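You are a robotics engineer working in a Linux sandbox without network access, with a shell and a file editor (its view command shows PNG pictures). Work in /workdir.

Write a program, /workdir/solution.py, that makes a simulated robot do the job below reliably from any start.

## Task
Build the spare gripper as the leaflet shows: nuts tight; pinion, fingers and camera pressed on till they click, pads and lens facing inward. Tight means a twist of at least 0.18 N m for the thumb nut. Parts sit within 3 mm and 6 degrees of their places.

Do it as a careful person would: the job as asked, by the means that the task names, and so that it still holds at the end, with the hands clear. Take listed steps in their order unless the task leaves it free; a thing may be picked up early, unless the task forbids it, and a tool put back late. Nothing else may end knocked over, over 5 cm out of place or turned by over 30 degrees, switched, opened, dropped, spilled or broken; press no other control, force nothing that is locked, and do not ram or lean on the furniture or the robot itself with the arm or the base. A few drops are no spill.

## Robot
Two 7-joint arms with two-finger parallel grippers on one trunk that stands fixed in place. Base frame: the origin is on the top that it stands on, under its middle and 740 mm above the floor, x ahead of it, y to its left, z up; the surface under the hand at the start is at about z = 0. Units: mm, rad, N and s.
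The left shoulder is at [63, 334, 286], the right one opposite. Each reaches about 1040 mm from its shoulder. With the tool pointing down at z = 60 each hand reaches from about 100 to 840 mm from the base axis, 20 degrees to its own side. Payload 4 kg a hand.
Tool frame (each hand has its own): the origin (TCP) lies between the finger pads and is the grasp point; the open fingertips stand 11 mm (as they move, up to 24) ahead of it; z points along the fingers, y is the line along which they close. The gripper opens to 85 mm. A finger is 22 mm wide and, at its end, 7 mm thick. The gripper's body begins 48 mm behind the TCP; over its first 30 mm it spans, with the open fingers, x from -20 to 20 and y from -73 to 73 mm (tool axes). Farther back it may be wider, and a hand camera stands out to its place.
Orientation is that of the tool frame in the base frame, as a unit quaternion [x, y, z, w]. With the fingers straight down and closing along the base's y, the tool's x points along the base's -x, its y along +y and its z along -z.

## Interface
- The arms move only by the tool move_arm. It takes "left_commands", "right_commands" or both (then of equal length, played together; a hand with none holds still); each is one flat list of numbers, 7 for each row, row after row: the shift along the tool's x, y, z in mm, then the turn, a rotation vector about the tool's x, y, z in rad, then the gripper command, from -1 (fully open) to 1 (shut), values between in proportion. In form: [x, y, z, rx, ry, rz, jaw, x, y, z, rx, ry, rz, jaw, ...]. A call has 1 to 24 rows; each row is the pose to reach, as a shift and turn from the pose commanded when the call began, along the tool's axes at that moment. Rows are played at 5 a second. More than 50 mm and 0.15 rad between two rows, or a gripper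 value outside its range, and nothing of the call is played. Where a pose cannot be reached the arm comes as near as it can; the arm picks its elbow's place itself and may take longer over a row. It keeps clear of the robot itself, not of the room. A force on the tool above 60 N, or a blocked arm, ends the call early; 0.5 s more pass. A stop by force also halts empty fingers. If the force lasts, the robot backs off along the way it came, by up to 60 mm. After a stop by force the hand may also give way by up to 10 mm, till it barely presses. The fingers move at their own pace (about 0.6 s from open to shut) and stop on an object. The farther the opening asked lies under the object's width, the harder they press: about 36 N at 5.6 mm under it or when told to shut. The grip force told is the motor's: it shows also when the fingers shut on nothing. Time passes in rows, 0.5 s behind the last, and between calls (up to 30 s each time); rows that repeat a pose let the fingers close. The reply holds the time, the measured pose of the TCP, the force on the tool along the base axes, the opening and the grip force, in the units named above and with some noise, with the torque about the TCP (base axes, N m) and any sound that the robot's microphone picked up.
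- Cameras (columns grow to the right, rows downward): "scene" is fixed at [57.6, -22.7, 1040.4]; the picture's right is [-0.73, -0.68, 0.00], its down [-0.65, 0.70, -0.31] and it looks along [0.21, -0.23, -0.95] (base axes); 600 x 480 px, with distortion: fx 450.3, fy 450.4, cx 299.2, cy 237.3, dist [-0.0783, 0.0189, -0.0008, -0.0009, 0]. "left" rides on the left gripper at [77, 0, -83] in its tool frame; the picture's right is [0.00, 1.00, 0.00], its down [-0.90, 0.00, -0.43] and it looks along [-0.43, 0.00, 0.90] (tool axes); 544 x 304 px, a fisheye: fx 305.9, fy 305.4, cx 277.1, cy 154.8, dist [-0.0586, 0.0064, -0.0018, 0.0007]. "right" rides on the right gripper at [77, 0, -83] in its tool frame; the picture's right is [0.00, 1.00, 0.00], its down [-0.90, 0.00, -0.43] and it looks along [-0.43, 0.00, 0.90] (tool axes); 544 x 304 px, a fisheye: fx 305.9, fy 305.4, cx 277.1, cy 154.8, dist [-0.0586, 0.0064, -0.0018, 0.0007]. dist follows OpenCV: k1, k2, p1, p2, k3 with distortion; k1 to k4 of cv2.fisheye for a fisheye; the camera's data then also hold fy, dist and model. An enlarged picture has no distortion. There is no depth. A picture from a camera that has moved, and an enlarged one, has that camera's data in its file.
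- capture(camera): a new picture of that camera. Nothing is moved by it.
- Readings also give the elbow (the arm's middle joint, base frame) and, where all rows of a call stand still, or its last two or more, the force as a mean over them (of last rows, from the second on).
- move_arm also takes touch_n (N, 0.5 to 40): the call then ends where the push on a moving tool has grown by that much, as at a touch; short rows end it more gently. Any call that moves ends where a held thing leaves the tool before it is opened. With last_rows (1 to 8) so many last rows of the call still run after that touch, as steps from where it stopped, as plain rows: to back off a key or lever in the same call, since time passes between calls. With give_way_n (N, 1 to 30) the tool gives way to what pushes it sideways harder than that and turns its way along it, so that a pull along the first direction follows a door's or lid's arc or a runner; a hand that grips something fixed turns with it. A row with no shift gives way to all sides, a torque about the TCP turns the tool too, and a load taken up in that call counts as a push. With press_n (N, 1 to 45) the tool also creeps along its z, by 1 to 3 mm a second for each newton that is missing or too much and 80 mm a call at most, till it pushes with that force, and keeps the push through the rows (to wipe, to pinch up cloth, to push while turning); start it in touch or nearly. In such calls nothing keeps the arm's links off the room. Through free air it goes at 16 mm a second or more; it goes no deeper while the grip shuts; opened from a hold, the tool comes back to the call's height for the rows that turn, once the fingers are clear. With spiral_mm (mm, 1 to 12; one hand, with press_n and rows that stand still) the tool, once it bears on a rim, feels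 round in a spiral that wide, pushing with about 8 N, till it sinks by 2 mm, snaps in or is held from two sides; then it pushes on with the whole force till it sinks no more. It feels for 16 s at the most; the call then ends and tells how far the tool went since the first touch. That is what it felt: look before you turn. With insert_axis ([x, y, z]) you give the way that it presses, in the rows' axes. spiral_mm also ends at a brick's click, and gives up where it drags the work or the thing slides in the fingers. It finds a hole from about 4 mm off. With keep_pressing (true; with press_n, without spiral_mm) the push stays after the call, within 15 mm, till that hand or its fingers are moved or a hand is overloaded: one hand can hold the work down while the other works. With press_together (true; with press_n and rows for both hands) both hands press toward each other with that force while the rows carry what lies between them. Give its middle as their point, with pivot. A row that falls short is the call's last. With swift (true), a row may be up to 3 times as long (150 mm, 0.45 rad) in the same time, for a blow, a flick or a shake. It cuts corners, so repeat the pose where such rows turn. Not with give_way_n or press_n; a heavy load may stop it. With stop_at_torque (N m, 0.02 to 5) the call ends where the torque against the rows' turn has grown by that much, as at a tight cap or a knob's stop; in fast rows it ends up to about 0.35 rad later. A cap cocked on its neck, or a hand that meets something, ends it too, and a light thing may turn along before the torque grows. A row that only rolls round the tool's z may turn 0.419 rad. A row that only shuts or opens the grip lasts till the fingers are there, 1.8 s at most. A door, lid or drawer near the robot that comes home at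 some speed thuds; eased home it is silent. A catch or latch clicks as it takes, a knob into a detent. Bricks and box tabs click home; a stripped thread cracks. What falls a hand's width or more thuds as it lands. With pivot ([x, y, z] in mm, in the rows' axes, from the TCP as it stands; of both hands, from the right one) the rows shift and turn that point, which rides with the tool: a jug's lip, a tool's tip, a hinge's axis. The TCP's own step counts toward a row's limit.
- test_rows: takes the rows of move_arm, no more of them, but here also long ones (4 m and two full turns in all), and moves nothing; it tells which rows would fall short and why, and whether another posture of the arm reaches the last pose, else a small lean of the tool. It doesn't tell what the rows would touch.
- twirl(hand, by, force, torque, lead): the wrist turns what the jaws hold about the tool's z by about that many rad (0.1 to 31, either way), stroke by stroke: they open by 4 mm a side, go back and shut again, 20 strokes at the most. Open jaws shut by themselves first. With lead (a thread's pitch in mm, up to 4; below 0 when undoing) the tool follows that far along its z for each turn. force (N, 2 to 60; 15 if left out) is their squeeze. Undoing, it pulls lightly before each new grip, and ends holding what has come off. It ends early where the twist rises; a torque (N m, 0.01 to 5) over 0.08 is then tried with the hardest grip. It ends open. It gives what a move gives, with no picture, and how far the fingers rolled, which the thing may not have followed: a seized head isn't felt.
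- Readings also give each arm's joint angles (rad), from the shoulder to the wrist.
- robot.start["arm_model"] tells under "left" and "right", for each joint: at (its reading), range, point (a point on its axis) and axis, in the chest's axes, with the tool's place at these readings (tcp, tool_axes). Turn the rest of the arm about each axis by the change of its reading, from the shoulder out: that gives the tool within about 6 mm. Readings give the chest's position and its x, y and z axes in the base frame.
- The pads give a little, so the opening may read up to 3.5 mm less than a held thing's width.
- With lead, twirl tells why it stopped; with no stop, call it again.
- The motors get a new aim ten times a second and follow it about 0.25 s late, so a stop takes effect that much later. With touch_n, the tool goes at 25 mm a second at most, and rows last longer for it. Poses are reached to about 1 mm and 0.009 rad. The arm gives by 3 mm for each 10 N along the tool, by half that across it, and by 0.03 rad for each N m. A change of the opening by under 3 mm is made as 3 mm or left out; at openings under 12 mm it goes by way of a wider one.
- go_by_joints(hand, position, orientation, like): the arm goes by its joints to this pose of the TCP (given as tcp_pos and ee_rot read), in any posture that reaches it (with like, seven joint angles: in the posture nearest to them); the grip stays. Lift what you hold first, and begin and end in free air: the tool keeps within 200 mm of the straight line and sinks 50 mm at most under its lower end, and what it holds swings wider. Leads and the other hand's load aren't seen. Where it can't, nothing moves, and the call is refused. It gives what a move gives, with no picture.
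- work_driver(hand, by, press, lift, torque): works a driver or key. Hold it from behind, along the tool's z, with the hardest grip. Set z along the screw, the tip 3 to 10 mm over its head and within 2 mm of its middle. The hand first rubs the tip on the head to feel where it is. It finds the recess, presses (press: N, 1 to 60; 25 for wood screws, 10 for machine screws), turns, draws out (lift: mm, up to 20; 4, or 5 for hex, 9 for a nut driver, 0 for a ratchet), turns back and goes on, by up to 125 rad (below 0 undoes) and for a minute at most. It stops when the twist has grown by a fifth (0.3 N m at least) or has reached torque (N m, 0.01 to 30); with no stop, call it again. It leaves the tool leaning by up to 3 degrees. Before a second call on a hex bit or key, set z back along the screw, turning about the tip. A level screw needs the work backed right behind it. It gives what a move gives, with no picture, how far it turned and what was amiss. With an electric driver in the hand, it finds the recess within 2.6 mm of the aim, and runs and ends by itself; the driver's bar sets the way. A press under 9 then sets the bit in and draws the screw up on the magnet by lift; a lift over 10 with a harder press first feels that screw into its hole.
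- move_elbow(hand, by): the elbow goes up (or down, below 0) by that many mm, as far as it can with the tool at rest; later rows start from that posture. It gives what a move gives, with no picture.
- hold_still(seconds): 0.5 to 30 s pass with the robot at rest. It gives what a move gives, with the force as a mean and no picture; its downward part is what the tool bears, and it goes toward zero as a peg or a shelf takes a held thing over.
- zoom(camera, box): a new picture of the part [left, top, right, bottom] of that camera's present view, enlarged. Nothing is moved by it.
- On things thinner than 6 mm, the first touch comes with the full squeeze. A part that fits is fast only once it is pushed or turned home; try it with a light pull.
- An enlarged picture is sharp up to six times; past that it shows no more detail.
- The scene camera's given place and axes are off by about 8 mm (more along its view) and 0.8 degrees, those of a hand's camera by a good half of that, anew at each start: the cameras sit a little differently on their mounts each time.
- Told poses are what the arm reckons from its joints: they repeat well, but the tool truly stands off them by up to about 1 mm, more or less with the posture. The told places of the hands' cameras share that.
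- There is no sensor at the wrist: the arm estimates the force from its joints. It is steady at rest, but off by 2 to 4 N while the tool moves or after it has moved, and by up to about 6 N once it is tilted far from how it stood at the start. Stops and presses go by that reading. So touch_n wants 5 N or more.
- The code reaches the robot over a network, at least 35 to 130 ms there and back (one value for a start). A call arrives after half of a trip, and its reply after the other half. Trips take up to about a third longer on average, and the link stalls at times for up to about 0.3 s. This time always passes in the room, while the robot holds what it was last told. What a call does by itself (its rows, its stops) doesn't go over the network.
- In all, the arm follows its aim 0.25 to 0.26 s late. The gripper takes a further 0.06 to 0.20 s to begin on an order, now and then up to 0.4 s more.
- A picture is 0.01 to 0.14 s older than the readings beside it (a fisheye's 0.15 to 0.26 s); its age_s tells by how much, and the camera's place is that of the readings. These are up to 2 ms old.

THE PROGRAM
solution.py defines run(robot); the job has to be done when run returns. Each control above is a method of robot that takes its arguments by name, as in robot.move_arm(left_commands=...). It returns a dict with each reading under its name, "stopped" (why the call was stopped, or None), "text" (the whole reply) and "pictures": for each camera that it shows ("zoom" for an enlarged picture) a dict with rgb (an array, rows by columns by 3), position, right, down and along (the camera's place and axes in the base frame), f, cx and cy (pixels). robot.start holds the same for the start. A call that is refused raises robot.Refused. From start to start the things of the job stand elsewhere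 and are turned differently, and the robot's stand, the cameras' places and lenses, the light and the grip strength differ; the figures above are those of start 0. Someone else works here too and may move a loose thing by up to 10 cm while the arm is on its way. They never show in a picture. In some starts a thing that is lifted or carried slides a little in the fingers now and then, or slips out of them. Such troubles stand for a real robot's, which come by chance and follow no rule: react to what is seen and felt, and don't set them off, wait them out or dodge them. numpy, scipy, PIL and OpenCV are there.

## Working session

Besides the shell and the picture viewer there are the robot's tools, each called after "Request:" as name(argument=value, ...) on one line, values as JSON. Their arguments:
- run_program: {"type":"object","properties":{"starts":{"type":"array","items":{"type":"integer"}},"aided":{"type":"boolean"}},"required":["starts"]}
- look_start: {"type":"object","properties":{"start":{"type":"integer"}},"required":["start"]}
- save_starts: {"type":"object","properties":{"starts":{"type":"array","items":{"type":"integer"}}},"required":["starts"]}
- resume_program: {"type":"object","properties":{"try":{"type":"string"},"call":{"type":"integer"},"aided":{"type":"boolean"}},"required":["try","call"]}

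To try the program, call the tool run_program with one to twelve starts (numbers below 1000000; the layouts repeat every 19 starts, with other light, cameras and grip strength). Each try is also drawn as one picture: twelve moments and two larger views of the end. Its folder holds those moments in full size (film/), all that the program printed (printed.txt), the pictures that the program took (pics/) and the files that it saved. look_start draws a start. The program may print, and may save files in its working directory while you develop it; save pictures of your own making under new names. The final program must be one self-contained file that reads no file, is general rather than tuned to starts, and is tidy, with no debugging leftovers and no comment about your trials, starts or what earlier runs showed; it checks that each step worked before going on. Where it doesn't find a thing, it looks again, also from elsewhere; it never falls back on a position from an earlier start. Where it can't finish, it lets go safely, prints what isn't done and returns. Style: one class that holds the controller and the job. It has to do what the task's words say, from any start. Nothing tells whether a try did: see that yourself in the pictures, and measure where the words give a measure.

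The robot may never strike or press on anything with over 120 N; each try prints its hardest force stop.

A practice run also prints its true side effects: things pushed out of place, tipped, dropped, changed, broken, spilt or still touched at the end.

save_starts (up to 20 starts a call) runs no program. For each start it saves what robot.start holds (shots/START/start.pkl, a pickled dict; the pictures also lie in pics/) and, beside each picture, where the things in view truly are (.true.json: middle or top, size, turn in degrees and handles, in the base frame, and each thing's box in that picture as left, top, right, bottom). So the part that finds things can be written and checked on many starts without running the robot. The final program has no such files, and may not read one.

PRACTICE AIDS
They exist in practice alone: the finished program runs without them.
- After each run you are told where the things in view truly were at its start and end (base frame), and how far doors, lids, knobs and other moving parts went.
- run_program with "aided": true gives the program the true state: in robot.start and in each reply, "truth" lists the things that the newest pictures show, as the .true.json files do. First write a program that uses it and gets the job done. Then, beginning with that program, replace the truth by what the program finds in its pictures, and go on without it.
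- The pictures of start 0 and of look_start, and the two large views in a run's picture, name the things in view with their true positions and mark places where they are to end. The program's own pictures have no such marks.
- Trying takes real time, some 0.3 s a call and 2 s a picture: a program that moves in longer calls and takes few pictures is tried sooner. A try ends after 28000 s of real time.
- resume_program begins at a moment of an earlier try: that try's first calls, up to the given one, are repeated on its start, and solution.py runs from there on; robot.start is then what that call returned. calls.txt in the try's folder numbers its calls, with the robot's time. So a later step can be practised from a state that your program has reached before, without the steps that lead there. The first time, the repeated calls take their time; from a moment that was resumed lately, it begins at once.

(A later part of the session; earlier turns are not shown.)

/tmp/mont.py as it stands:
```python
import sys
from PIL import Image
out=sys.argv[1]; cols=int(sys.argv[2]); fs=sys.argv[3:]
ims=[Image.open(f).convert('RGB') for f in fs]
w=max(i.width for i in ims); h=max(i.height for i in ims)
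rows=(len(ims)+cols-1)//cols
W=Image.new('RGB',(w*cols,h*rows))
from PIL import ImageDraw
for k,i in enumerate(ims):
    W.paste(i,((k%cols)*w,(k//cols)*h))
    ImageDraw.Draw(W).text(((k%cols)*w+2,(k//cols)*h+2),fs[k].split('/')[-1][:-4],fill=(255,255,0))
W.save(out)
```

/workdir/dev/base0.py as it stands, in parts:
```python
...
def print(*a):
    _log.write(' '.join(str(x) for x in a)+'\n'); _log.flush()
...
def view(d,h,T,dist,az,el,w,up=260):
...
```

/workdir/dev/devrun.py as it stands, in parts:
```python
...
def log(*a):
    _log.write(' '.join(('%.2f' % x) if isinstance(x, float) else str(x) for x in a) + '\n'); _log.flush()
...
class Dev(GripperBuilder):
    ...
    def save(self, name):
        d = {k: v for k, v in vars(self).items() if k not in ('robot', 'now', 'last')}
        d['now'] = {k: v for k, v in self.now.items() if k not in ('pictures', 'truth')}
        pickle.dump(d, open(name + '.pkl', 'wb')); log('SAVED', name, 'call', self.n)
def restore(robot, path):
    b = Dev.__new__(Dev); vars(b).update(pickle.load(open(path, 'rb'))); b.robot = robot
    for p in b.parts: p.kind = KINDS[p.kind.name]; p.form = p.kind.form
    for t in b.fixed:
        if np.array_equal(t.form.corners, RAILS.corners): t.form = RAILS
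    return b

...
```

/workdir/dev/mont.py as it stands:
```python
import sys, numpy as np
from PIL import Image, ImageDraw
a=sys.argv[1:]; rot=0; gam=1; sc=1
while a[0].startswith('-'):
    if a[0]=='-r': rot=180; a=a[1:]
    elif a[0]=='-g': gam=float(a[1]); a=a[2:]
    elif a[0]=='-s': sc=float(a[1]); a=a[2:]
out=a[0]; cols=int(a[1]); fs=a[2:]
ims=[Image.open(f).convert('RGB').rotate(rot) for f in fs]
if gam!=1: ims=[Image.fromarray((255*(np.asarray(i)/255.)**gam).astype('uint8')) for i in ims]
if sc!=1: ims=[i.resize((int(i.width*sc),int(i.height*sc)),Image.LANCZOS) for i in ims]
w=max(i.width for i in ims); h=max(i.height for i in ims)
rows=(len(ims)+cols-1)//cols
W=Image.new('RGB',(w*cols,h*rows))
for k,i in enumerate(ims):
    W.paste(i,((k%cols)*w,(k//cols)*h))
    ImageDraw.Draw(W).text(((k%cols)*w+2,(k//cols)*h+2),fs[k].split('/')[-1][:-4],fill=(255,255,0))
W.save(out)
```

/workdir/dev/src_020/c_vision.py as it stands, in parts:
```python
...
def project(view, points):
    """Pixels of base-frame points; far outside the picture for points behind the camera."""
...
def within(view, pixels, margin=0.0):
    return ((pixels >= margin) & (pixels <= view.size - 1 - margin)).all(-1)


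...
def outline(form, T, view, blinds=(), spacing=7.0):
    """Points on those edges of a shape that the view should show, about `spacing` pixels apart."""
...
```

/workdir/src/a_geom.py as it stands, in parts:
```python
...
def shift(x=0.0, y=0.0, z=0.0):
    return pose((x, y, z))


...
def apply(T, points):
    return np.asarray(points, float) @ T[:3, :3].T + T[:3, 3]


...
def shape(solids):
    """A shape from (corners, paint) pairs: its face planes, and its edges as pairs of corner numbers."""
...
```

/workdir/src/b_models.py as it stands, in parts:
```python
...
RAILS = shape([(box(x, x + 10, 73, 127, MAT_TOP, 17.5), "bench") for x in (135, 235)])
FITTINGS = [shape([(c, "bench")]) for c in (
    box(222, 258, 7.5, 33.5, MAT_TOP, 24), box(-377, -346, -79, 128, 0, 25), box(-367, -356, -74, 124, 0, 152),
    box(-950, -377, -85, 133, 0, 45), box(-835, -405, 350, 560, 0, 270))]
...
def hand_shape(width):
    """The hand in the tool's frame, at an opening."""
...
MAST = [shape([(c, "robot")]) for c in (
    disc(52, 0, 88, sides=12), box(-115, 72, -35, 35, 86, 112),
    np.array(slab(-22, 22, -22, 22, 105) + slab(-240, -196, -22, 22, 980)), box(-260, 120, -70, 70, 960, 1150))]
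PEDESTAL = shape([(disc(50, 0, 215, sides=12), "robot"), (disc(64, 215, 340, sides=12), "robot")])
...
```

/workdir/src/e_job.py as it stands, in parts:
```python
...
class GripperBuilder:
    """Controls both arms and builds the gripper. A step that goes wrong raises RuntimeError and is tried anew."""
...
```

Request:
run_program(starts=[3,5,6,7,8,9,10,11,12,13], aided=true)

```text
start 3: the program ran to its end; ended at 1267 s after 704 calls; force stops 0; side effects: g finger0 is still touched; picture: runs/022_start3/film.png
truly, at the start (base frame, mm): servo motor middle [403.0, -278.0, 23.0], turned 96.0 degrees; toothed rack middle [-26.0, -158.0, 16.0], turned -25.0 degrees; toothed rack middle [360.0, -471.0, 19.0], turned -27.0 degrees; slotted cover middle [287.0, -610.0, 21.0], turned -90.0 degrees; camera bracket middle [207.0, -660.0, 47.0], turned -90.0 degrees; thumb nut middle [-29.0, -322.0, 8.0], turned -178.0 degrees; gripper finger middle [282.0, -732.0, 10.0], turned -133.0 degrees; thumb nut middle [262.0, -240.0, 14.0], turned 172.0 degrees; gripper finger middle [306.0, -342.0, 16.0], turned -121.0 degrees; brass pinion middle [332.0, -402.0, 8.0], turned 150.0 degrees; wrist camera middle [433.0, -608.0, 15.0], turned 49.0 degrees; small peg board middle [212.0, -59.0, 79.0], turned 180.0 degrees; stand leaflet middle [641.0, 200.0, 133.0], turned -90.0 degrees; hexagon plug middle [251.0, -12.0, 18.0], turned -90.0 degrees; hexagon plug middle [251.0, 48.0, 18.0], turned -90.0 degrees; gripper leaflet middle [564.0, -320.0, 133.0], turned -84.0 degrees
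truly, at the end (base frame, mm): servo motor middle [187.0, -419.0, 47.0], turned 90.0 degrees; toothed rack middle [179.0, -419.0, 78.0], turned -90.0 degrees; toothed rack middle [195.0, -419.0, 78.0], turned 89.0 degrees; slotted cover middle [187.0, -419.0, 75.0], turned -91.0 degrees; camera bracket middle [207.0, -660.0, 47.0], turned -90.0 degrees; thumb nut middle [187.0, -493.0, 85.0], turned -146.0 degrees; gripper finger middle [185.0, -385.0, 166.0], turned -90.0 degrees; thumb nut middle [188.0, -345.0, 85.0], turned 154.0 degrees; gripper finger middle [368.0, -462.0, 34.0], turned 0.0 degrees; wrist camera middle [433.0, -608.0, 15.0], turned 49.0 degrees; gripper housing middle [200.0, -419.0, 47.0], turned -90.0 degrees; small peg board middle [212.0, -59.0, 79.0], turned 180.0 degrees; gripper leaflet middle [564.0, -320.0, 133.0], turned -84.0 degrees; hexagon plug middle [251.0, -12.0, 18.0], turned -90.0 degrees; hexagon plug middle [161.0, -12.0, 18.0], turned -90.0 degrees; stand upright middle [210.0, 354.0, 13.0], turned -90.0 degrees
#118 pinion: no way to press on the pinion
#167 first rack: no free way for the right arm
#176 first rack: the spot for setting down is not free
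#689 first finger: the finger has slid too far in the jaws
#690 first finger: no place to set the finger down
#691 first finger: no place to set the finger down
#692 first finger: no place to set the finger down
#693 first finger: no place to set the finger down
#694 first finger: no place to set the finger down
#695 first finger: no place to set the finger down
#696 first finger: no place to set the finger down
#697 clearing the hands: no place to set the finger down
#698 clearing the hands: no place to set the finger down
#699 clearing the hands: no place to set the finger down
#700 clearing the hands: no place to set the finger down
#701 clearing the hands: no place to set the finger down
#702 clearing the hands: no place to set the finger down
#703 clearing the hands: no place to set the finger down
#704 clearing the hands: no place to set the finger down
#704 Not done: first finger, second finger, bracket, camera

start 5: the program ran to its end; ended at 351 s after 159 calls; force stops 0; side effects: none; picture: runs/022_start5/film.png
truly, at the start (base frame, mm): servo motor middle [225.0, -158.0, 29.0], turned -106.0 degrees; toothed rack middle [381.0, -181.0, 16.0], turned -80.0 degrees; toothed rack middle [359.0, -470.0, 17.0], turned -45.0 degrees; slotted cover middle [267.0, -669.0, 21.0], turned -98.0 degrees; camera bracket middle [207.0, -710.0, 47.0], turned -90.0 degrees; thumb nut middle [378.0, -322.0, 8.0], turned -86.0 degrees; gripper finger middle [-4.0, -667.0, 10.0], turned -7.0 degrees; thumb nut middle [22.0, -503.0, 8.0], turned -150.0 degrees; gripper finger middle [172.0, -303.0, 16.0], turned 154.0 degrees; brass pinion middle [59.0, -413.0, 5.0], turned -27.0 degrees; wrist camera middle [376.0, -590.0, 15.0], turned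 -91.0 degrees; stand leaflet middle [641.0, 150.0, 133.0], turned -90.0 degrees; small peg board middle [212.0, -109.0, 79.0], turned 180.0 degrees; hexagon plug middle [251.0, -62.0, 18.0], turned -90.0 degrees; hexagon plug middle [251.0, -2.0, 18.0], turned -90.0 degrees; gripper housing middle [199.0, -470.0, 47.0], turned -90.0 degrees
truly, at the end (base frame, mm): servo motor middle [225.0, -158.0, 29.0], turned -106.0 degrees; toothed rack middle [381.0, -181.0, 16.0], turned -80.0 degrees; toothed rack middle [359.0, -470.0, 17.0], turned -45.0 degrees; slotted cover middle [267.0, -669.0, 21.0], turned -98.0 degrees; camera bracket middle [207.0, -710.0, 47.0], turned -90.0 degrees; thumb nut middle [378.0, -322.0, 8.0], turned -86.0 degrees; gripper finger middle [-4.0, -667.0, 10.0], turned -7.0 degrees; thumb nut middle [22.0, -503.0, 8.0], turned -150.0 degrees; gripper finger middle [172.0, -303.0, 16.0], turned 154.0 degrees; brass pinion middle [59.0, -413.0, 5.0], turned -27.0 degrees; wrist camera middle [376.0, -590.0, 15.0], turned -91.0 degrees; stand gusset middle [262.0, 415.0, 59.0], turned -90.0 degrees; stand gusset middle [152.0, 415.0, 59.0], turned -90.0 degrees; stand upright middle [215.0, 363.0, 13.0], turned -90.0 degrees; stand upright middle [210.0, 304.0, 13.0], turned -90.0 degrees; stand foot middle [196.0, 150.0, 21.0], turned -90.0 degrees
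#93 motor: no way to grip the motor
#102 motor: no way to grip the motor
#110 motor: no way to grip the motor
#119 motor: no way to grip the motor
#127 motor: no way to grip the motor
#136 motor: no way to grip the motor
#144 motor: no way to grip the motor
#153 motor: no way to grip the motor
#159 Not done: motor, pinion, first rack, second rack, cover, first nut, second nut, first finger, second finger, bracket, camera

start 6: the program ran to its end; ended at 1353 s after 764 calls; force stops 0; side effects: none; picture: runs/022_start6/film.png
truly, at the start (base frame, mm): servo motor middle [98.0, -124.0, 27.0], turned -4.0 degrees; toothed rack middle [404.0, 22.0, 16.0], turned -5.0 degrees; toothed rack middle [25.0, -214.0, 16.0], turned 98.0 degrees; slotted cover middle [423.0, -176.0, 21.0], turned -45.0 degrees; camera bracket middle [401.0, -250.0, 47.0], turned -45.0 degrees; thumb nut middle [252.0, 126.0, 8.0], turned 52.0 degrees; gripper finger middle [379.0, -372.0, 14.0], turned 6.0 degrees; thumb nut middle [113.0, -3.0, 14.0], turned -54.0 degrees; gripper finger middle [304.0, 0.0, 16.0], turned 68.0 degrees; brass pinion middle [102.0, 136.0, 11.0], turned -158.0 degrees; wrist camera middle [256.0, -294.0, 15.0], turned -159.0 degrees; gripper leaflet middle [599.0, 92.0, 133.0], turned -34.0 degrees; gripper housing middle [226.0, -85.0, 47.0], turned -45.0 degrees
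truly, at the end (base frame, mm): servo motor middle [217.0, -94.0, 47.0], turned -45.0 degrees; toothed rack middle [211.0, -100.0, 78.0], turned -45.0 degrees; slotted cover middle [217.0, -93.0, 75.0], turned -45.0 degrees; camera bracket middle [260.0, -52.0, 59.0], turned -45.0 degrees; thumb nut middle [165.0, -42.0, 85.0], turned 18.0 degrees; gripper finger middle [241.0, -118.0, 112.0], turned 135.0 degrees; thumb nut middle [269.0, -146.0, 85.0], turned -72.0 degrees; gripper finger middle [193.0, -70.0, 112.0], turned -44.0 degrees; wrist camera middle [258.0, -54.0, 101.0], turned -45.0 degrees; stand leaflet middle [99.0, 665.0, 133.0], turned -45.0 degrees
#132 pinion: no way to press on the pinion
#204 first rack: the jaws did not close on the rack as planned
#764 The gripper is built.

start 7: the program ran to its end; ended at 1903 s after 1050 calls; force stops 0; side effects: none; picture: runs/022_start7/film.png
truly, at the start (base frame, mm): servo motor middle [317.0, -442.0, 29.0], turned 40.0 degrees; toothed rack middle [364.0, -247.0, 16.0], turned 148.0 degrees; toothed rack middle [225.0, -258.0, 22.0], turned -118.0 degrees; slotted cover middle [284.0, -625.0, 21.0], turned -89.0 degrees; camera bracket middle [207.0, -660.0, 47.0], turned -90.0 degrees; thumb nut middle [107.0, -229.0, 14.0], turned 151.0 degrees; gripper finger middle [3.0, -472.0, 10.0], turned 2.0 degrees; thumb nut middle [429.0, -118.0, 8.0], turned 94.0 degrees; gripper finger middle [370.0, -585.0, 10.0], turned 126.0 degrees; brass pinion middle [378.0, -450.0, 5.0], turned -160.0 degrees; wrist camera middle [195.0, -776.0, 15.0], turned -124.0 degrees; small peg board middle [212.0, -59.0, 79.0], turned 180.0 degrees; gripper housing middle [199.0,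 -420.0, 47.0], turned -90.0 degrees; hexagon plug middle [251.0, -12.0, 18.0], turned -90.0 degrees; hexagon plug middle [251.0, 48.0, 18.0], turned -90.0 degrees; stand leaflet middle [641.0, 200.0, 133.0], turned -90.0 degrees
truly, at the end (base frame, mm): servo motor middle [187.0, -420.0, 47.0], turned -90.0 degrees; toothed rack middle [195.0, -419.0, 78.0], turned 90.0 degrees; toothed rack middle [179.0, -419.0, 78.0], turned -90.0 degrees; slotted cover middle [187.0, -420.0, 75.0], turned -90.0 degrees; camera bracket middle [247.0, -420.0, 59.0], turned -90.0 degrees; thumb nut middle [187.0, -346.0, 85.0], turned 118.0 degrees; gripper finger middle [187.0, -386.0, 112.0], turned -89.0 degrees; thumb nut middle [187.0, -494.0, 85.0], turned 69.0 degrees; gripper finger middle [187.0, -452.0, 112.0], turned 90.0 degrees; wrist camera middle [245.0, -420.0, 101.0], turned -89.0 degrees; stand gusset middle [262.0, 465.0, 59.0], turned -90.0 degrees; stand upright middle [210.0, 354.0, 13.0], turned -90.0 degrees; stand upright middle [215.0, 413.0, 13.0], turned -90.0 degrees; stand foot middle [196.0, 200.0, 21.0], turned -90.0 degrees; stand gusset middle [152.0, 465.0, 59.0], turned -90.0 degrees
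#249 motor: no motor was found
#315 pinion: the pinion did not come up with the hand
#345 pinion: no way to press on the pinion
#1050 The gripper is built.

start 8: the program ran to its end; ended at 1833 s after 924 calls; force stops 0; side effects: none; picture: runs/022_start8/film.png
truly, at the start (base frame, mm): servo motor middle [436.0, 28.0, 23.0], turned 92.0 degrees; toothed rack middle [411.0, -234.0, 16.0], turned -66.0 degrees; toothed rack middle [350.0, -46.0, 22.0], turned 88.0 degrees; slotted cover middle [324.0, -274.0, 21.0], turned -91.0 degrees; camera bracket middle [257.0, -310.0, 47.0], turned -90.0 degrees; thumb nut middle [412.0, -47.0, 8.0], turned -117.0 degrees; gripper finger middle [67.0, -213.0, 10.0], turned 167.0 degrees; thumb nut middle [143.0, 57.0, 11.0], turned 125.0 degrees; gripper finger middle [41.0, -109.0, 10.0], turned -24.0 degrees; brass pinion middle [175.0, 223.0, 10.0], turned -5.0 degrees; wrist camera middle [121.0, -162.0, 15.0], turned -64.0 degrees; gripper leaflet middle [594.0, 23.0, 133.0], turned -98.0 degrees; gripper housing middle [249.0, -70.0, 47.0], turned -90.0 degrees
truly, at the end (base frame, mm): servo motor middle [237.0, -70.0, 47.0], turned 90.0 degrees; toothed rack middle [229.0, -70.0, 78.0], turned -90.0 degrees; slotted cover middle [238.0, -71.0, 75.0], turned -90.0 degrees; camera bracket middle [297.0, -70.0, 59.0], turned -90.0 degrees; thumb nut middle [237.0, -144.0, 85.0], turned -146.0 degrees; gripper finger middle [237.0, -36.0, 112.0], turned -90.0 degrees; thumb nut middle [237.0, 4.0, 85.0], turned 123.0 degrees; gripper finger middle [237.0, -104.0, 112.0], turned 90.0 degrees; wrist camera middle [294.0, -70.0, 101.0], turned -90.0 degrees; small peg board middle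 [262.0, 291.0, 79.0], turned 180.0 degrees; stand foot middle [246.0, 550.0, 21.0], turned -90.0 degrees; hexagon plug middle [211.0, 398.0, 18.0], turned -90.0 degrees; hexagon plug middle [301.0, 398.0, 18.0], turned -90.0 degrees; hexagon plug middle [211.0, 338.0, 18.0], turned -90.0 degrees; hexagon plug middle [301.0, 338.0, 18.0], turned -90.0 degrees
#127 pinion: the pinion did not come up with the hand
#147 pinion: the jaws did not close on the pinion as planned
#181 pinion: no way to press on the pinion
#218 first rack: the jaws did not close on the rack as planned
#924 The gripper is built.

start 9: the program ran to its end; ended at 527 s after 165 calls; force stops 0; side effects: none; picture: runs/022_start9/film.png
truly, at the start (base frame, mm): servo motor middle [256.0, 198.0, 23.0], turned -152.0 degrees; toothed rack middle [457.0, 13.0, 16.0], turned -40.0 degrees; toothed rack middle [155.0, 206.0, 19.0], turned 106.0 degrees; slotted cover middle [422.0, -158.0, 21.0], turned -45.0 degrees; camera bracket middle [401.0, -250.0, 47.0], turned -45.0 degrees; thumb nut middle [91.0, -161.0, 8.0], turned -52.0 degrees; gripper finger middle [339.0, 47.0, 10.0], turned -113.0 degrees; thumb nut middle [98.0, 38.0, 14.0], turned 46.0 degrees; gripper finger middle [545.0, -97.0, 10.0], turned 50.0 degrees; brass pinion middle [-28.0, 87.0, 8.0], turned -69.0 degrees; wrist camera middle [527.0, -279.0, 15.0], turned -48.0 degrees; gripper leaflet middle [476.0, 211.0, 133.0], turned -41.0 degrees; gripper housing middle [226.0, -85.0, 47.0], turned -45.0 degrees
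truly, at the end (base frame, mm): servo motor middle [217.0, -94.0, 47.0], turned 135.0 degrees; toothed rack middle [457.0, 13.0, 16.0], turned -40.0 degrees; toothed rack middle [155.0, 206.0, 19.0], turned 106.0 degrees; slotted cover middle [422.0, -158.0, 21.0], turned -45.0 degrees; camera bracket middle [401.0, -250.0, 47.0], turned -45.0 degrees; thumb nut middle [91.0, -161.0, 8.0], turned -52.0 degrees; gripper finger middle [339.0, 47.0, 10.0], turned -113.0 degrees; thumb nut middle [98.0, 38.0, 14.0], turned 46.0 degrees; gripper finger middle [545.0, -97.0, 10.0], turned 50.0 degrees; brass pinion middle [-28.0, 87.0, 8.0], turned -69.0 degrees; wrist camera middle [527.0, -279.0, 15.0], turned -48.0 degrees; stand leaflet middle [100.0, 665.0, 133.0], turned -45.0 degrees
#96 pinion: no way to grip the pinion
#105 pinion: no way to grip the pinion
#114 pinion: no way to grip the pinion
#123 pinion: no way to grip the pinion
#132 pinion: no way to grip the pinion
#141 pinion: no way to grip the pinion
#150 pinion: no way to grip the pinion
#159 pinion: no way to grip the pinion
#165 Not done: pinion, first rack, second rack, cover, first nut, second nut, first finger, second finger, bracket, camera

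start 10: the program ran to its end; ended at 537 s after 190 calls; force stops 0; side effects: none; picture: runs/022_start10/film.png
truly, at the start (base frame, mm): servo motor middle [256.0, 54.0, 23.0], turned -147.0 degrees; toothed rack middle [24.0, -101.0, 21.0], turned 37.0 degrees; toothed rack middle [133.0, 122.0, 22.0], turned 51.0 degrees; slotted cover middle [434.0, -236.0, 21.0], turned -45.0 degrees; camera bracket middle [401.0, -320.0, 47.0], turned -45.0 degrees; thumb nut middle [-32.0, -197.0, 8.0], turned -104.0 degrees; gripper finger middle [200.0, -263.0, 16.0], turned 4.0 degrees; thumb nut middle [62.0, -242.0, 8.0], turned -139.0 degrees; gripper finger middle [361.0, -367.0, 16.0], turned 89.0 degrees; brass pinion middle [-66.0, -58.0, 5.0], turned 69.0 degrees; wrist camera middle [309.0, -98.0, 21.0], turned -84.0 degrees; gripper leaflet middle [445.0, 88.0, 133.0], turned -42.0 degrees; gripper housing middle [226.0, -156.0, 47.0], turned -45.0 degrees
truly, at the end (base frame, mm): servo motor middle [217.0, -165.0, 47.0], turned 135.0 degrees; toothed rack middle [24.0, -101.0, 21.0], turned 37.0 degrees; toothed rack middle [133.0, 122.0, 22.0], turned 51.0 degrees; slotted cover middle [434.0, -236.0, 21.0], turned -45.0 degrees; camera bracket middle [401.0, -320.0, 47.0], turned -45.0 degrees; thumb nut middle [-32.0, -197.0, 8.0], turned -104.0 degrees; gripper finger middle [200.0, -263.0, 16.0], turned 4.0 degrees; thumb nut middle [62.0, -242.0, 8.0], turned -139.0 degrees; gripper finger middle [361.0, -367.0, 16.0], turned 89.0 degrees; brass pinion middle [-66.0, -58.0, 5.0], turned 69.0 degrees; wrist camera middle [309.0, -98.0, 21.0], turned -84.0 degrees; stand leaflet middle [100.0, 594.0, 133.0], turned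 -45.0 degrees
#21 getting ready: the left arm was stopped on its way: None
#94 pinion: no free way for the left arm
#103 pinion: no way to grip the pinion
#113 pinion: no way to grip the pinion
#126 pinion: no way to grip the pinion
#140 pinion: no way to grip the pinion
#158 pinion: no way to grip the pinion
#173 pinion: no way to grip the pinion
#183 pinion: no way to grip the pinion
#190 Not done: pinion, first rack, second rack, cover, first nut, second nut, first finger, second finger, bracket, camera

start 11: the program ran to its end; ended at 286 s after 126 calls; force stops 0; side effects: none; picture: runs/022_start11/film.png
truly, at the start (base frame, mm): servo motor middle [172.0, -207.0, 27.0], turned -147.0 degrees; toothed rack middle [10.0, -216.0, 16.0], turned 132.0 degrees; toothed rack middle [271.0, -222.0, 20.0], turned -173.0 degrees; slotted cover middle [287.0, -710.0, 21.0], turned -90.0 degrees; camera bracket middle [207.0, -760.0, 47.0], turned -90.0 degrees; thumb nut middle [43.0, -435.0, 8.0], turned 123.0 degrees; gripper finger middle [31.0, -557.0, 10.0], turned -90.0 degrees; thumb nut middle [-32.0, -459.0, 8.0], turned 100.0 degrees; gripper finger middle [321.0, -551.0, 15.0], turned 95.0 degrees; brass pinion middle [387.0, -425.0, 5.0], turned 113.0 degrees; wrist camera middle [334.0, -480.0, 19.0], turned 130.0 degrees; gripper housing middle [199.0, -520.0, 47.0], turned -90.0 degrees; stand leaflet middle [641.0, 100.0, 133.0], turned -90.0 degrees; small peg board middle [212.0, -159.0, 79.0], turned 180.0 degrees; hexagon plug middle [251.0, -52.0, 18.0], turned -90.0 degrees; hexagon plug middle [251.0, -112.0, 18.0], turned -90.0 degrees
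truly, at the end (base frame, mm): servo motor middle [172.0, -207.0, 27.0], turned -147.0 degrees; toothed rack middle [10.0, -216.0, 16.0], turned 132.0 degrees; toothed rack middle [271.0, -222.0, 20.0], turned -173.0 degrees; slotted cover middle [287.0, -710.0, 21.0], turned -90.0 degrees; camera bracket middle [207.0, -760.0, 47.0], turned -90.0 degrees; thumb nut middle [43.0, -435.0, 8.0], turned 123.0 degrees; gripper finger middle [31.0, -557.0, 10.0], turned -90.0 degrees; thumb nut middle [-32.0, -459.0, 8.0], turned 100.0 degrees; gripper finger middle [321.0, -551.0, 15.0], turned 95.0 degrees; brass pinion middle [387.0, -425.0, 5.0], turned 113.0 degrees; wrist camera middle [334.0, -480.0, 19.0], turned 130.0 degrees; stand gusset middle [262.0, 365.0, 59.0], turned -90.0 degrees; stand gusset middle [152.0, 365.0, 59.0], turned -90.0 degrees; stand upright middle [215.0, 313.0, 13.0], turned -90.0 degrees; stand upright middle [210.0, 254.0, 13.0], turned -90.0 degrees
#61 motor: no way to grip the motor
#69 motor: no way to grip the motor
#78 motor: no way to grip the motor
#86 motor: no way to grip the motor
#95 motor: no way to grip the motor
#103 motor: no way to grip the motor
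#112 motor: no way to grip the motor
#120 motor: no way to grip the motor
#126 Not done: motor, pinion, first rack, second rack, cover, first nut, second nut, first finger, second finger, bracket, camera

start 12: the program ran to its end; ended at 1616 s after 890 calls; force stops 0; side effects: none; picture: runs/022_start12/film.png
truly, at the start (base frame, mm): servo motor middle [399.0, 107.0, 23.0], turned -62.0 degrees; toothed rack middle [124.0, -3.0, 22.0], turned 73.0 degrees; toothed rack middle [223.0, -283.0, 16.0], turned 30.0 degrees; slotted cover middle [460.0, 37.0, 21.0], turned 0.0 degrees; camera bracket middle [510.0, -43.0, 47.0], turned 0.0 degrees; thumb nut middle [23.0, 186.0, 8.0], turned 140.0 degrees; gripper finger middle [601.0, -103.0, 10.0], turned 4.0 degrees; thumb nut middle [20.0, -125.0, 14.0], turned 27.0 degrees; gripper finger middle [325.0, -257.0, 10.0], turned -3.0 degrees; brass pinion middle [-51.0, -106.0, 8.0], turned 35.0 degrees; wrist camera middle [408.0, -249.0, 15.0], turned -168.0 degrees; gripper leaflet middle [406.0, 262.0, 133.0], turned -4.0 degrees; gripper housing middle [270.0, -50.0, 47.0], turned 0.0 degrees
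truly, at the end (base frame, mm): toothed rack middle [270.0, -55.0, 78.0], turned 180.0 degrees; slotted cover middle [271.0, -62.0, 75.0], turned 0.0 degrees; camera bracket middle [145.0, -84.0, 10.0], turned 3.0 degrees; thumb nut middle [344.0, -63.0, 85.0], turned 60.0 degrees; gripper finger middle [304.0, -63.0, 112.0], turned 180.0 degrees; thumb nut middle [196.0, -63.0, 85.0], turned -48.0 degrees; gripper finger middle [238.0, -63.0, 112.0], turned 0.0 degrees; wrist camera middle [408.0, -249.0, 15.0], turned -168.0 degrees; gripper leaflet middle [406.0, 262.0, 133.0], turned -4.0 degrees
#123 pinion: no way to press on the pinion
#611 second finger: the right arm was stopped on its way: stopped (right hand): the held thing left the tool; the commanded pose is now the measured one
#649 second finger: the spot for setting down is not free
#777 bracket: the bracket lies askew in the jaws
#782 bracket: the bracket lies askew in the jaws
#784 bracket: the left arm was stopped on its way: stopped (left hand): the held thing left the tool; the commanded pose is now the measured one
#802 bracket: the bracket did not come up with the hand
#846 bracket: the bracket did not come up with the hand
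#865 bracket: the jaws did not close on the bracket as planned
#877 bracket: no way to grip the bracket
#885 bracket: no way to grip the bracket
#890 Not done: bracket, camera

start 13: the program ran to its end; ended at 1021 s after 483 calls; force stops 0; side effects: none; picture: runs/022_start13/film.png
truly, at the start (base frame, mm): servo motor middle [145.0, 149.0, 29.0], turned -123.0 degrees; toothed rack middle [305.0, 50.0, 16.0], turned -61.0 degrees; toothed rack middle [53.0, -136.0, 16.0], turned -76.0 degrees; slotted cover middle [422.0, -158.0, 21.0], turned -45.0 degrees; camera bracket middle [401.0, -250.0, 47.0], turned -45.0 degrees; thumb nut middle [-7.0, -178.0, 8.0], turned -104.0 degrees; gripper finger middle [338.0, -197.0, 16.0], turned 82.0 degrees; thumb nut middle [67.0, 47.0, 14.0], turned -15.0 degrees; gripper finger middle [190.0, -281.0, 10.0], turned 42.0 degrees; brass pinion middle [104.0, 8.0, 11.0], turned 81.0 degrees; wrist camera middle [266.0, -339.0, 15.0], turned 134.0 degrees; gripper leaflet middle [527.0, 116.0, 133.0], turned -52.0 degrees; gripper housing middle [226.0, -85.0, 47.0], turned -45.0 degrees
truly, at the end (base frame, mm): servo motor middle [217.0, -94.0, 47.0], turned -45.0 degrees; toothed rack middle [222.0, -88.0, 78.0], turned 135.0 degrees; toothed rack middle [211.0, -99.0, 78.0], turned -45.0 degrees; slotted cover middle [217.0, -95.0, 75.0], turned -45.0 degrees; camera bracket middle [401.0, -250.0, 47.0], turned -45.0 degrees; thumb nut middle [269.0, -146.0, 85.0], turned -132.0 degrees; gripper finger middle [338.0, -197.0, 16.0], turned 82.0 degrees; thumb nut middle [67.0, 47.0, 14.0], turned -15.0 degrees; gripper finger middle [190.0, -281.0, 10.0], turned 42.0 degrees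; wrist camera middle [266.0, -339.0, 15.0], turned 134.0 degrees; stand leaflet middle [99.0, 665.0, 133.0], turned -45.0 degrees
#109 pinion: the jaws did not close on the pinion as planned
#408 second nut: no way to grip the nut
#418 second nut: no way to grip the nut
#428 second nut: no way to grip the nut
#438 second nut: no way to grip the nut
#448 second nut: no way to grip the nut
#458 second nut: no way to grip the nut
#468 second nut: no way to grip the nut
#478 second nut: no way to grip the nut
#483 Not done: second nut, first finger, second finger, bracket, camera
```

```bash
cd /workdir; for d in runs/022*; do echo $d $(tail -1 $d/log.txt); grep -h "^FINAL" $d/log.txt | cut -c1-400; done; cat dev/tools.py | head -70
```

```text
runs/022_start10 real 1121.49 411.33
FINAL motor [-0.  -0.3 -0.2]/0 pinion [-275.8 -124.7  -61.9]/0 1rack [-181.8  -83.3  -57.1]/7 2rack [-181.7  -99.8  -57.1]/7 cover [203.6 102.9 -53.4]/0 1nut [-129.3 -164.4  -77.1]/0 2nut [  18.9 -164.4  -77.1]/0 1finger [ 90.9 -81.6 -95.9]/94 2finger [ 23.7 -81.6 -95.9]/94 bracket [239.7 -39.9 -12.5]/0 camera [ 17.7  54.6 -80.9]/0
runs/022_start11 real 361.54 68.88
FINAL motor [-313.   -14.3  -20.2]/10 pinion [-94.9 200.5 -62. ]/0 1rack [-298.    92.9  -58. ]/16 2rack [-297.9   76.4  -58. ]/16 cover [190.1 100.3 -53.8]/0 1nut [-159.3 -143.5  -77.1]/0 2nut [ -11.1 -143.5  -77.1]/0 1finger [ 64.7 134.4 -97. ]/98 2finger [ -2.5 134.4 -97. ]/98 bracket [240.  -39.9 -12.8]/0 camera [-39.9  89.9 -83. ]/12
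runs/022_start12 real 1816.46 130.17
FINAL motor [-0.  -0.6 -0.7]/0 pinion [-0.  -0.6 -0.4]/0 1rack [ 0.9 -0.4 -0.5]/0 2rack [ 0.  -0.9 -0.5]/0 cover [1.  0.4 0. ]/0 1nut [-0.1 -0.8 -0.5]/0 2nut [ 0.1 -0.4 -0.5]/0 1finger [ 1.6 -0.5 -0.3]/0 2finger [ 0.4 -0.7 -0.3]/0 bracket [-125.1  -81.3  -50. ]/90 camera [ 137.4 -244.5  -87.5]/0
runs/022_start13 real 1188.05 235.49
FINAL motor [ 0.  -0.3  0.4]/0 pinion [ 0.  -0.3  0.7]/0 1rack [-0.7  0.1  0.6]/0 2rack [-0.6 -0.8  0.6]/0 cover [ 0.7 -1.1  1.1]/0 1nut [-0.5 -0.3  0.6]/0 2nut [147.7  -0.3   0.6]/0 1finger [192.   12.6 -95.2]/92 2finger [124.8  12.6 -95.2]/92 bracket [240.4 -40.3 -11.9]/0 camera [ 208.1 -196.2  -86.5]/0
runs/022_start3 real 2105.78 268.35
runs/022_start5 real 470.13 99.30
FINAL motor [-312.    38.9  -18. ]/0 pinion [ -57.2 -127.5  -61.8]/0 1rack [  0.2 180.7 -60.9]/14 2rack [  0.3 164.2 -60.9]/14 cover [199.1  80.1 -53.4]/0 1nut [ -41.4 -164.6  -76.9]/0 2nut [ 106.8 -164.6  -76.9]/0 1finger [-133.4  -14.3  -95.7]/92 2finger [-200.6  -14.3  -95.7]/92 bracket [240.  -40.1 -12.4]/0 camera [120.3 131.7 -86.8]/0
runs/022_start6 real 1592.39 108.71
FINAL motor [ 0.  -0.3  0.5]/0 pinion [ 0.  -0.3  0.8]/0 1rack [-0.  -0.6  0.7]/0 2rack [0.8 0.6 0.7]/0 cover [-0.7  0.4  1.2]/0 1nut [-0.5 -0.3  0.7]/0 2nut [ 0.6 -0.4  0.8]/0 1finger [-0.3 -0.4  0.9]/0 2finger [ 0.4 -0.3  0.9]/0 bracket [ 0.7 -0.3  0.3]/0 camera [ 0.7 -0.6 -0.2]/0
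runs/022_start7 real 2769.05 264.77
FINAL motor [0.  0.4 0.7]/0 pinion [0.  0.4 1. ]/0 1rack [-1.   0.7  0.8]/0 2rack [-0.9  0.2  0.8]/0 cover [0.  0.4 1.4]/0 1nut [-0.1  0.5  0.8]/0 2nut [0.1 0.4 0.9]/0 1finger [-0.4  0.4  1.1]/0 2finger [-1.6  0.5  1. ]/0 bracket [-0.   0.3  0.3]/0 camera [-0.   0.9 -0.1]/0
runs/022_start8 real 2723.91 313.68
FINAL motor [ 0.  -0.6 -0.7]/0 pinion [ 0.  -0.6 -0.4]/0 1rack [-0.  -0.3 -0.6]/0 2rack [ 1.  -0.8 -0.6]/0 cover [ 1.   0.4 -0. ]/0 1nut [-0.1 -0.5 -0.5]/0 2nut [ 0.1 -0.7 -0.6]/0 1finger [-0.4 -0.6 -0.4]/0 2finger [ 0.4 -0.5 -0.4]/0 bracket [-0.1 -0.7 -1.1]/0 camera [-0.1 -1.1 -1.5]/0
runs/022_start9 real 1116.52 408.44
FINAL motor [-0.  -0.3  0.5]/0 pinion [-301.4  -44.9  -58.1]/15 1rack [ 94.5 253.1 -61.3]/0 2rack [ 94.6 236.6 -61.3]/0 cover [190.4  99.  -52.9]/0 1nut [-116.2 -136.7  -76.4]/0 2nut [-103.4    9.3  -70.3]/0 1finger [  20.5  185.7 -101.1]/92 2finger [ -46.7  185.7 -101.1]/92 bracket [240.4 -41.2 -11.9]/0 camera [350.2  29.7 -86.4]/0
import json,glob,sys,os,re
from PIL import Image
def load_src(*names):
    g={}
    for n in names: exec(compile(open('/workdir/src/'+n+'.py').read(),n,'exec'),g)
    return {k:v for k,v in g.items() if not k.startswith('__')}
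globals().update(load_src('a_geom','b_models','c_vision','cc_find','d_arm','e_job'))
np.set_printoptions(precision=2,suppress=True,linewidth=200)
def load_pic(f):
    d=json.load(open(f[:-4]+'.json')); d['rgb']=np.array(Image.open(f).convert('RGB')); return d
def load_view(f,mount=np.eye(4)):
    v=make_view(load_pic(f),mount); v.name=f; return v
def overlay(view,items,gam=0.7,sc=1,spacing=4):
    im=(255*(view.rgb/255.)**gam).astype('uint8')
    if sc!=1: im=cv2.resize(im,None,fx=sc,fy=sc,interpolation=cv2.INTER_CUBIC)
    for form,T in items:
        m=outline(form,T,view,spacing=spacing)
        if not len(m.points): continue
        f=find_edges(view,m,T,4); miss,tr=match(f,np.zeros(len(m.points)),2.0)
        for p,t in zip(f.pixels,tr):
            q=np.round((p+.5)*sc-.5).astype(int); im[q[1],q[0]]=(0,255,0) if t>.35 else (255,0,0)
            im[q[1],q[0]+1]=im[q[1],q[0]]
    return im
def save_mont(ims,cols,out='/tmp/a.png',rot=True):
    h=max(i.shape[0] for i in ims); w=max(i.shape[1] for i in ims)
    W=np.zeros((h*((len(ims)+cols-1)//cols),w*cols,3),'uint8')
    for k,i in enumerate(ims):
        if rot: i=i[::-1,::-1]
        W[(k//cols)*h:(k//cols)*h+i.shape[0],(k%cols)*w:(k%cols)*w+i.shape[1]]=i
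    Image.fromarray(W).save(out)
def ortho(view,T,xr,yr,res,step=20,gam=0.5):
    xs=np.arange(xr[0],xr[1],res); ys=np.arange(yr[0],yr[1],res)
    P=np.stack(np.meshgrid(xs,ys),-1); P=apply(T,np.concatenate([P,np.zeros_like(P[...,:1])],-1))
    px=project(view,P); im=sample((255*(view.rgb/255.)**gam).astype('uint8'),px); im[~within(view,px)]=0; g=im.copy()
    for x in range(int(np.ceil(xr[0]/step))*step,xr[1],step):
        u=int((x-xr[0])/res); g[:,u]=(255,255,0); cv2.putText(im,str(x),(u+1,10),0,.3,(255,0,0))
    for y in range(int(np.ceil(yr[0]/step))*step,yr[1],step):
        u=int((y-yr[0])/res); g[u]=(255,255,0); cv2.putText(im,str(y),(1,u-1),0,.3,(255,0,0))
    return (im*.75+g*.25).astype('uint8')
import pickle
def truth(s):
    d={}
    for c in ['scene','left','right']:
        for t in json.load(open(f'/workdir/shots/{s%19}/pics/000_{c}.true.json'))['things']: d[(t['name'],tuple(t['centre']))]=t
    return list(d.values())
def true_H(s):
    b=[t for t in truth(s) if t['name']=='camera bracket'][0]
    return shift(b['centre'][0],b['centre'][1],0)@turn(Z,b['yaw'])@shift(-240,-20.5,0)
def start_of(s): return pickle.load(open(f'/workdir/shots/{s}/start.pkl','rb'))
def load_v(f):
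    d=pickle.load(open(f,'rb')); v=Record(**d); v.name=f
    v.image=cv2.GaussianBlur(np.log(v.rgb.astype(np.float32)+12),(0,0),0.7); v.blinds=[(hand_shape(round(v.width)),v.tool)]; return v
def world(d): return Record(**pickle.load(open(d+'/world.pkl','rb')))
RUNS=sorted(glob.glob('/workdir/runs/018_*'))

NAMES = {'servo motor':'motor','brass pinion':'pinion','toothed rack':'rack','slotted cover':'cover','thumb nut':'nut','gripper finger':'finger','camera bracket':'bracket','wrist camera':'camera'}
def tw(T): s=twist_of(T); return np.r_[s[:3],np.degrees(s[3:])]
BALL=shape([(lathe([(30,-58),(62,-24),(62,24),(30,58)],sides=8),'robot')])
def prep(v,W):
    B=[(f,W.H) for f in FITTINGS]+[(HOUSING,W.H)]+[(f,np.eye(4)) for f in MAST]
    B+=[(shape([(disc(50, 0, 215, sides=12), "robot"), (disc(64, 215, 340, sides=12), "robot")]),shift(*a.shoulder[:2])) for a in W.arms.values()]
    if hasattr(W,'leaflet'): B.append((LEAFLET,W.leaflet))
    A=[(BALL,shift(*c)) for h in W.arms for c in ball_centres(W.arms[h],v.joints[h][None])[0][:(7 if h==v.hand else None)]]
    v.mask=shadow_mask(v,v.blinds+B+A); v.table=np.zeros(3)
    eye=v.T[:3,3]; a=v.T[:3,:3]@np.r_[(v.size/2-v.centre)/v.f,1]; c=apply(inverse(W.H),eye-a*eye[2]/a[2])
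    top=top_view(v,W.H,c,eye[2]*300/v.f[0],4); v.table=table_tone(top,v.table); v.spot=c; return B
```

```bash
cd /workdir; for s in 5 9 10 11 13; do echo == $s; grep "LOCATED" runs/022_start$s/log.txt | tail -2; ls runs/022_start$s/*wide.jpg | head -20 | xargs -n1 basename | tr '\n' ' '; ls runs/022_start$s/*_0_ident.jpg | tail -2; done; python dev/mont.py -g 0.8 /tmp/m.png 2 $(for s in 5 9 10 13; do ls runs/022_start$s/pics/000_scene.png; done)
```

```text
== 5
LOCATED motor [-311.5    38.41   29.7 ] tilt 0 TRUE [-0.   0.3 -0.5] tilt 0
LOCATED motor [-311.85   38.68   30.01] tilt 0 TRUE [-0.3 -0.  -0.8] tilt 0
f002_wide.jpg f007_wide.jpg f013_wide.jpg f018_wide.jpg f019_wide.jpg f022_wide.jpg f024_wide.jpg f027_wide.jpg f029_wide.jpg f031_wide.jpg runs/022_start5/f045_0_ident.jpg
runs/022_start5/f047_0_ident.jpg
== 9
LOCATED pinion [-301.25  -43.98    8.3 ] tilt 15 TRUE [-0.2 -0.8 -0.5] tilt 15
LOCATED pinion [-301.35  -43.99    8.32] tilt 15 TRUE [-0.1 -0.9 -0.6] tilt 15
f002_wide.jpg f005_wide.jpg f013_wide.jpg runs/022_start9/f038_0_ident.jpg
runs/022_start9/f040_0_ident.jpg
== 10
LOCATED pinion [-274.45 -124.72    5.36] tilt 1 TRUE [-0.7  0.5  0. ] tilt 0
LOCATED pinion [-274.46 -124.86    5.5 ] tilt 1 TRUE [-0.6  0.6 -0.1] tilt 0
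f002_wide.jpg f008_wide.jpg f014_wide.jpg runs/022_start10/f034_0_ident.jpg
runs/022_start10/f036_0_ident.jpg
== 11
LOCATED motor [-313.48  -14.19   27.65] tilt 9 TRUE [-0.3  0.  -0.6] tilt 10
LOCATED motor [-313.34  -13.98   27.48] tilt 10 TRUE [-0.5  0.2 -0.4] tilt 10
f002_wide.jpg f008_wide.jpg f013_wide.jpg runs/022_start11/f028_0_ident.jpg
runs/022_start11/f030_0_ident.jpg
== 13
LOCATED nut [-204.85   -7.18   15.17] tilt 0 TRUE [ 0.2  0.3 -0.2] tilt 0
LOCATED nut [-204.77   -7.08   15.23] tilt 0 TRUE [ 0.1  0.3 -0.2] tilt 0
f002_wide.jpg f008_wide.jpg f016_wide.jpg f034_wide.jpg runs/022_start13/f090_0_ident.jpg
runs/022_start13/f092_0_ident.jpg
```

View /tmp/m.png

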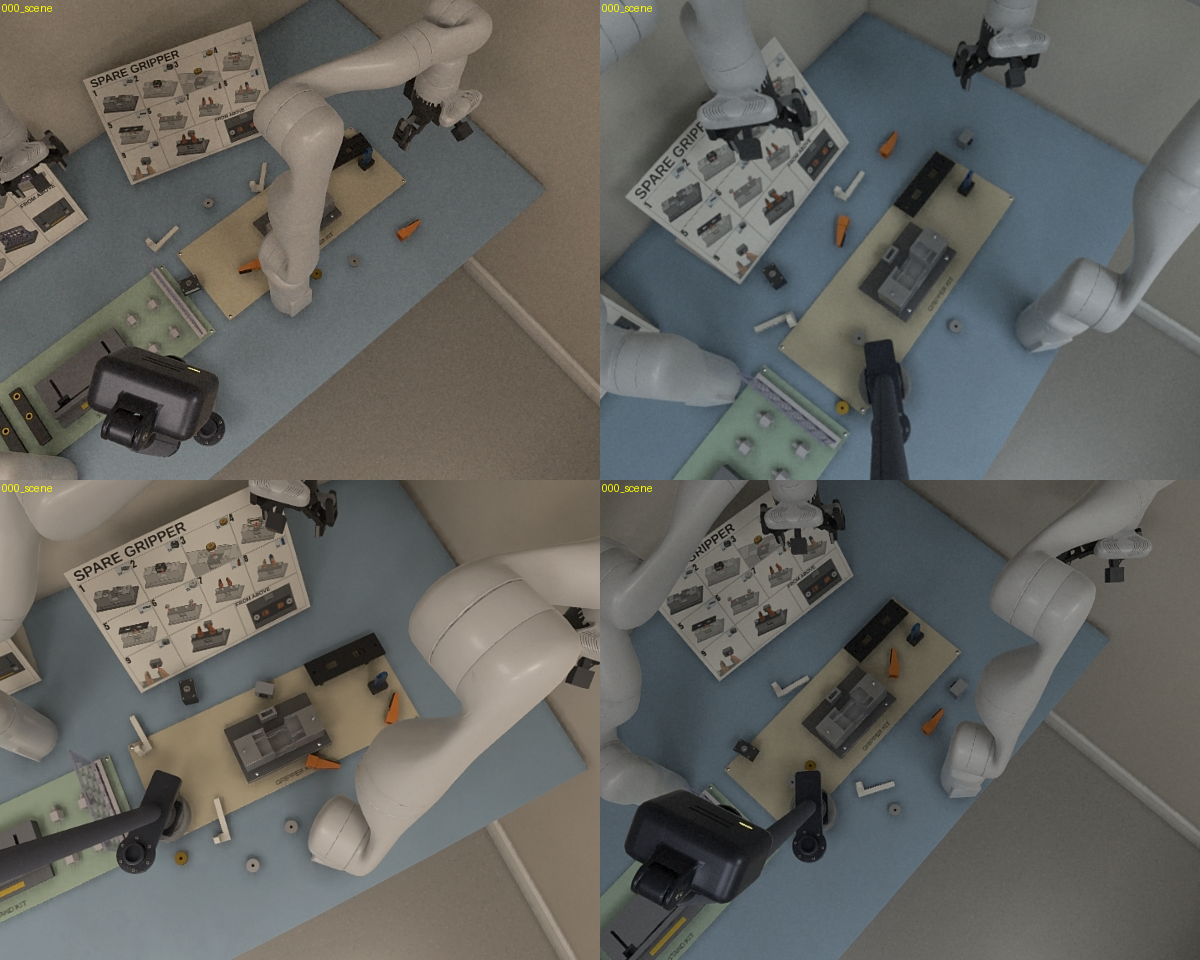

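```bash
cd /workdir; cat > dev/h.py <<'EOF'
# offline harness: python -i dev/h.py or exec
import os, sys, subprocess, glob, json
os.chdir('/tmp')
_s=''.join(open(f).read().rstrip('\n')+('\n\n' if 'e_job' in f or 'ef_' in f or '/f_' in f or '/g_' in f else '\n\n\n') for f in sorted(glob.glob('/workdir/src/*.py')))
open('/tmp/_all.py','w').write(_s+open('/workdir/dev/devrun.py').read())
exec(compile(open('/tmp/_all.py').read(),'/tmp/_all.py','exec'))
from PIL import Image
def fresh(b):
    b.stand = [Record(form=form, T=np.eye(4)) for form in MAST] + [Record(form=PEDESTAL, T=shift(*arm.shoulder[:2])) for arm in b.arms.values()]
    lf=[t for t in b.fixed if t.form.high[2]==272]; H=b.housing
    frame=b.fixed[1].T
    b.fixed=[H]+[Record(form=form, T=frame) for form in FITTINGS + [RAILS]]+lf
    return b
def get(run, name=None):
    d='/workdir/runs/'+run
    if name is None: name=max(glob.glob(d+'/trouble*.pkl'), key=lambda f:int(f.split('trouble')[1][:-4]))
    else: name=d+'/'+name+'.pkl'
    b=GripperBuilder.__new__(GripperBuilder); vars(b).update(vars(restore(None,name))); return fresh(b)
def load_v(f):
    d=pickle.load(open(f,'rb')); v=Record(**d); v.name=f
    v.image=cv2.GaussianBlur(np.log(v.rgb.astype(np.float32)+12),(0,0),0.7); v.blinds=[(hand_shape(round(v.width)),v.tool)]; return v
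def wire(view, items, sc=1, gam=.6, col=(0,255,0)):
    im=(255*(view.rgb/255.)**gam).astype('uint8')
    if sc!=1: im=cv2.resize(im,None,fx=sc,fy=sc,interpolation=cv2.INTER_CUBIC)
    for form,T in items:
        m=outline(form,T,view,spacing=3)
        if len(m.points):
            for p in project(view,apply(T,m.points)):
                q=np.round((p+.5)*sc-.5).astype(int); im[q[1],q[0]]=col
    return im
def mont(ims,cols,out='/tmp/m.png'):
    h=max(i.shape[0] for i in ims); w=max(i.shape[1] for i in ims)
    W=np.zeros((h*((len(ims)+cols-1)//cols),w*cols,3),'uint8')
    for k,i in enumerate(ims): W[(k//cols)*h:(k//cols)*h+i.shape[0],(k%cols)*w:(k%cols)*w+i.shape[1]]=i
    Image.fromarray(W).save(out)
EOF
cat > /tmp/t.py <<'EOF'
exec(open('/workdir/dev/h.py').read())
ims=[]
for s in (9,10,13,5):
    b=get('022_start%d'%s)
    c=np.array([0,0,80.]) if s!=5 else apply(b.site,[-360,30,80])
    V=[load_v(f) for f in glob.glob('/workdir/runs/022_start%d/*wide.v'%s)+glob.glob('/workdir/runs/022_start%d/*housing.v'%s)]
    V=[v for v in V if within(v,project(v,c),40)]
    V.sort(key=lambda v:np.linalg.norm(v.T[:3,3]-c)); print(s,len(V))
    for v in V[:2 if s!=5 else 1]: ims.append(wire(v,[(t.form,t.T) for t in b.stand+b.fixed],1.3))
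mont(ims[:6],2)
EOF
python /tmp/t.py
```

```text
9 1
10 1
13 1
5 4
```

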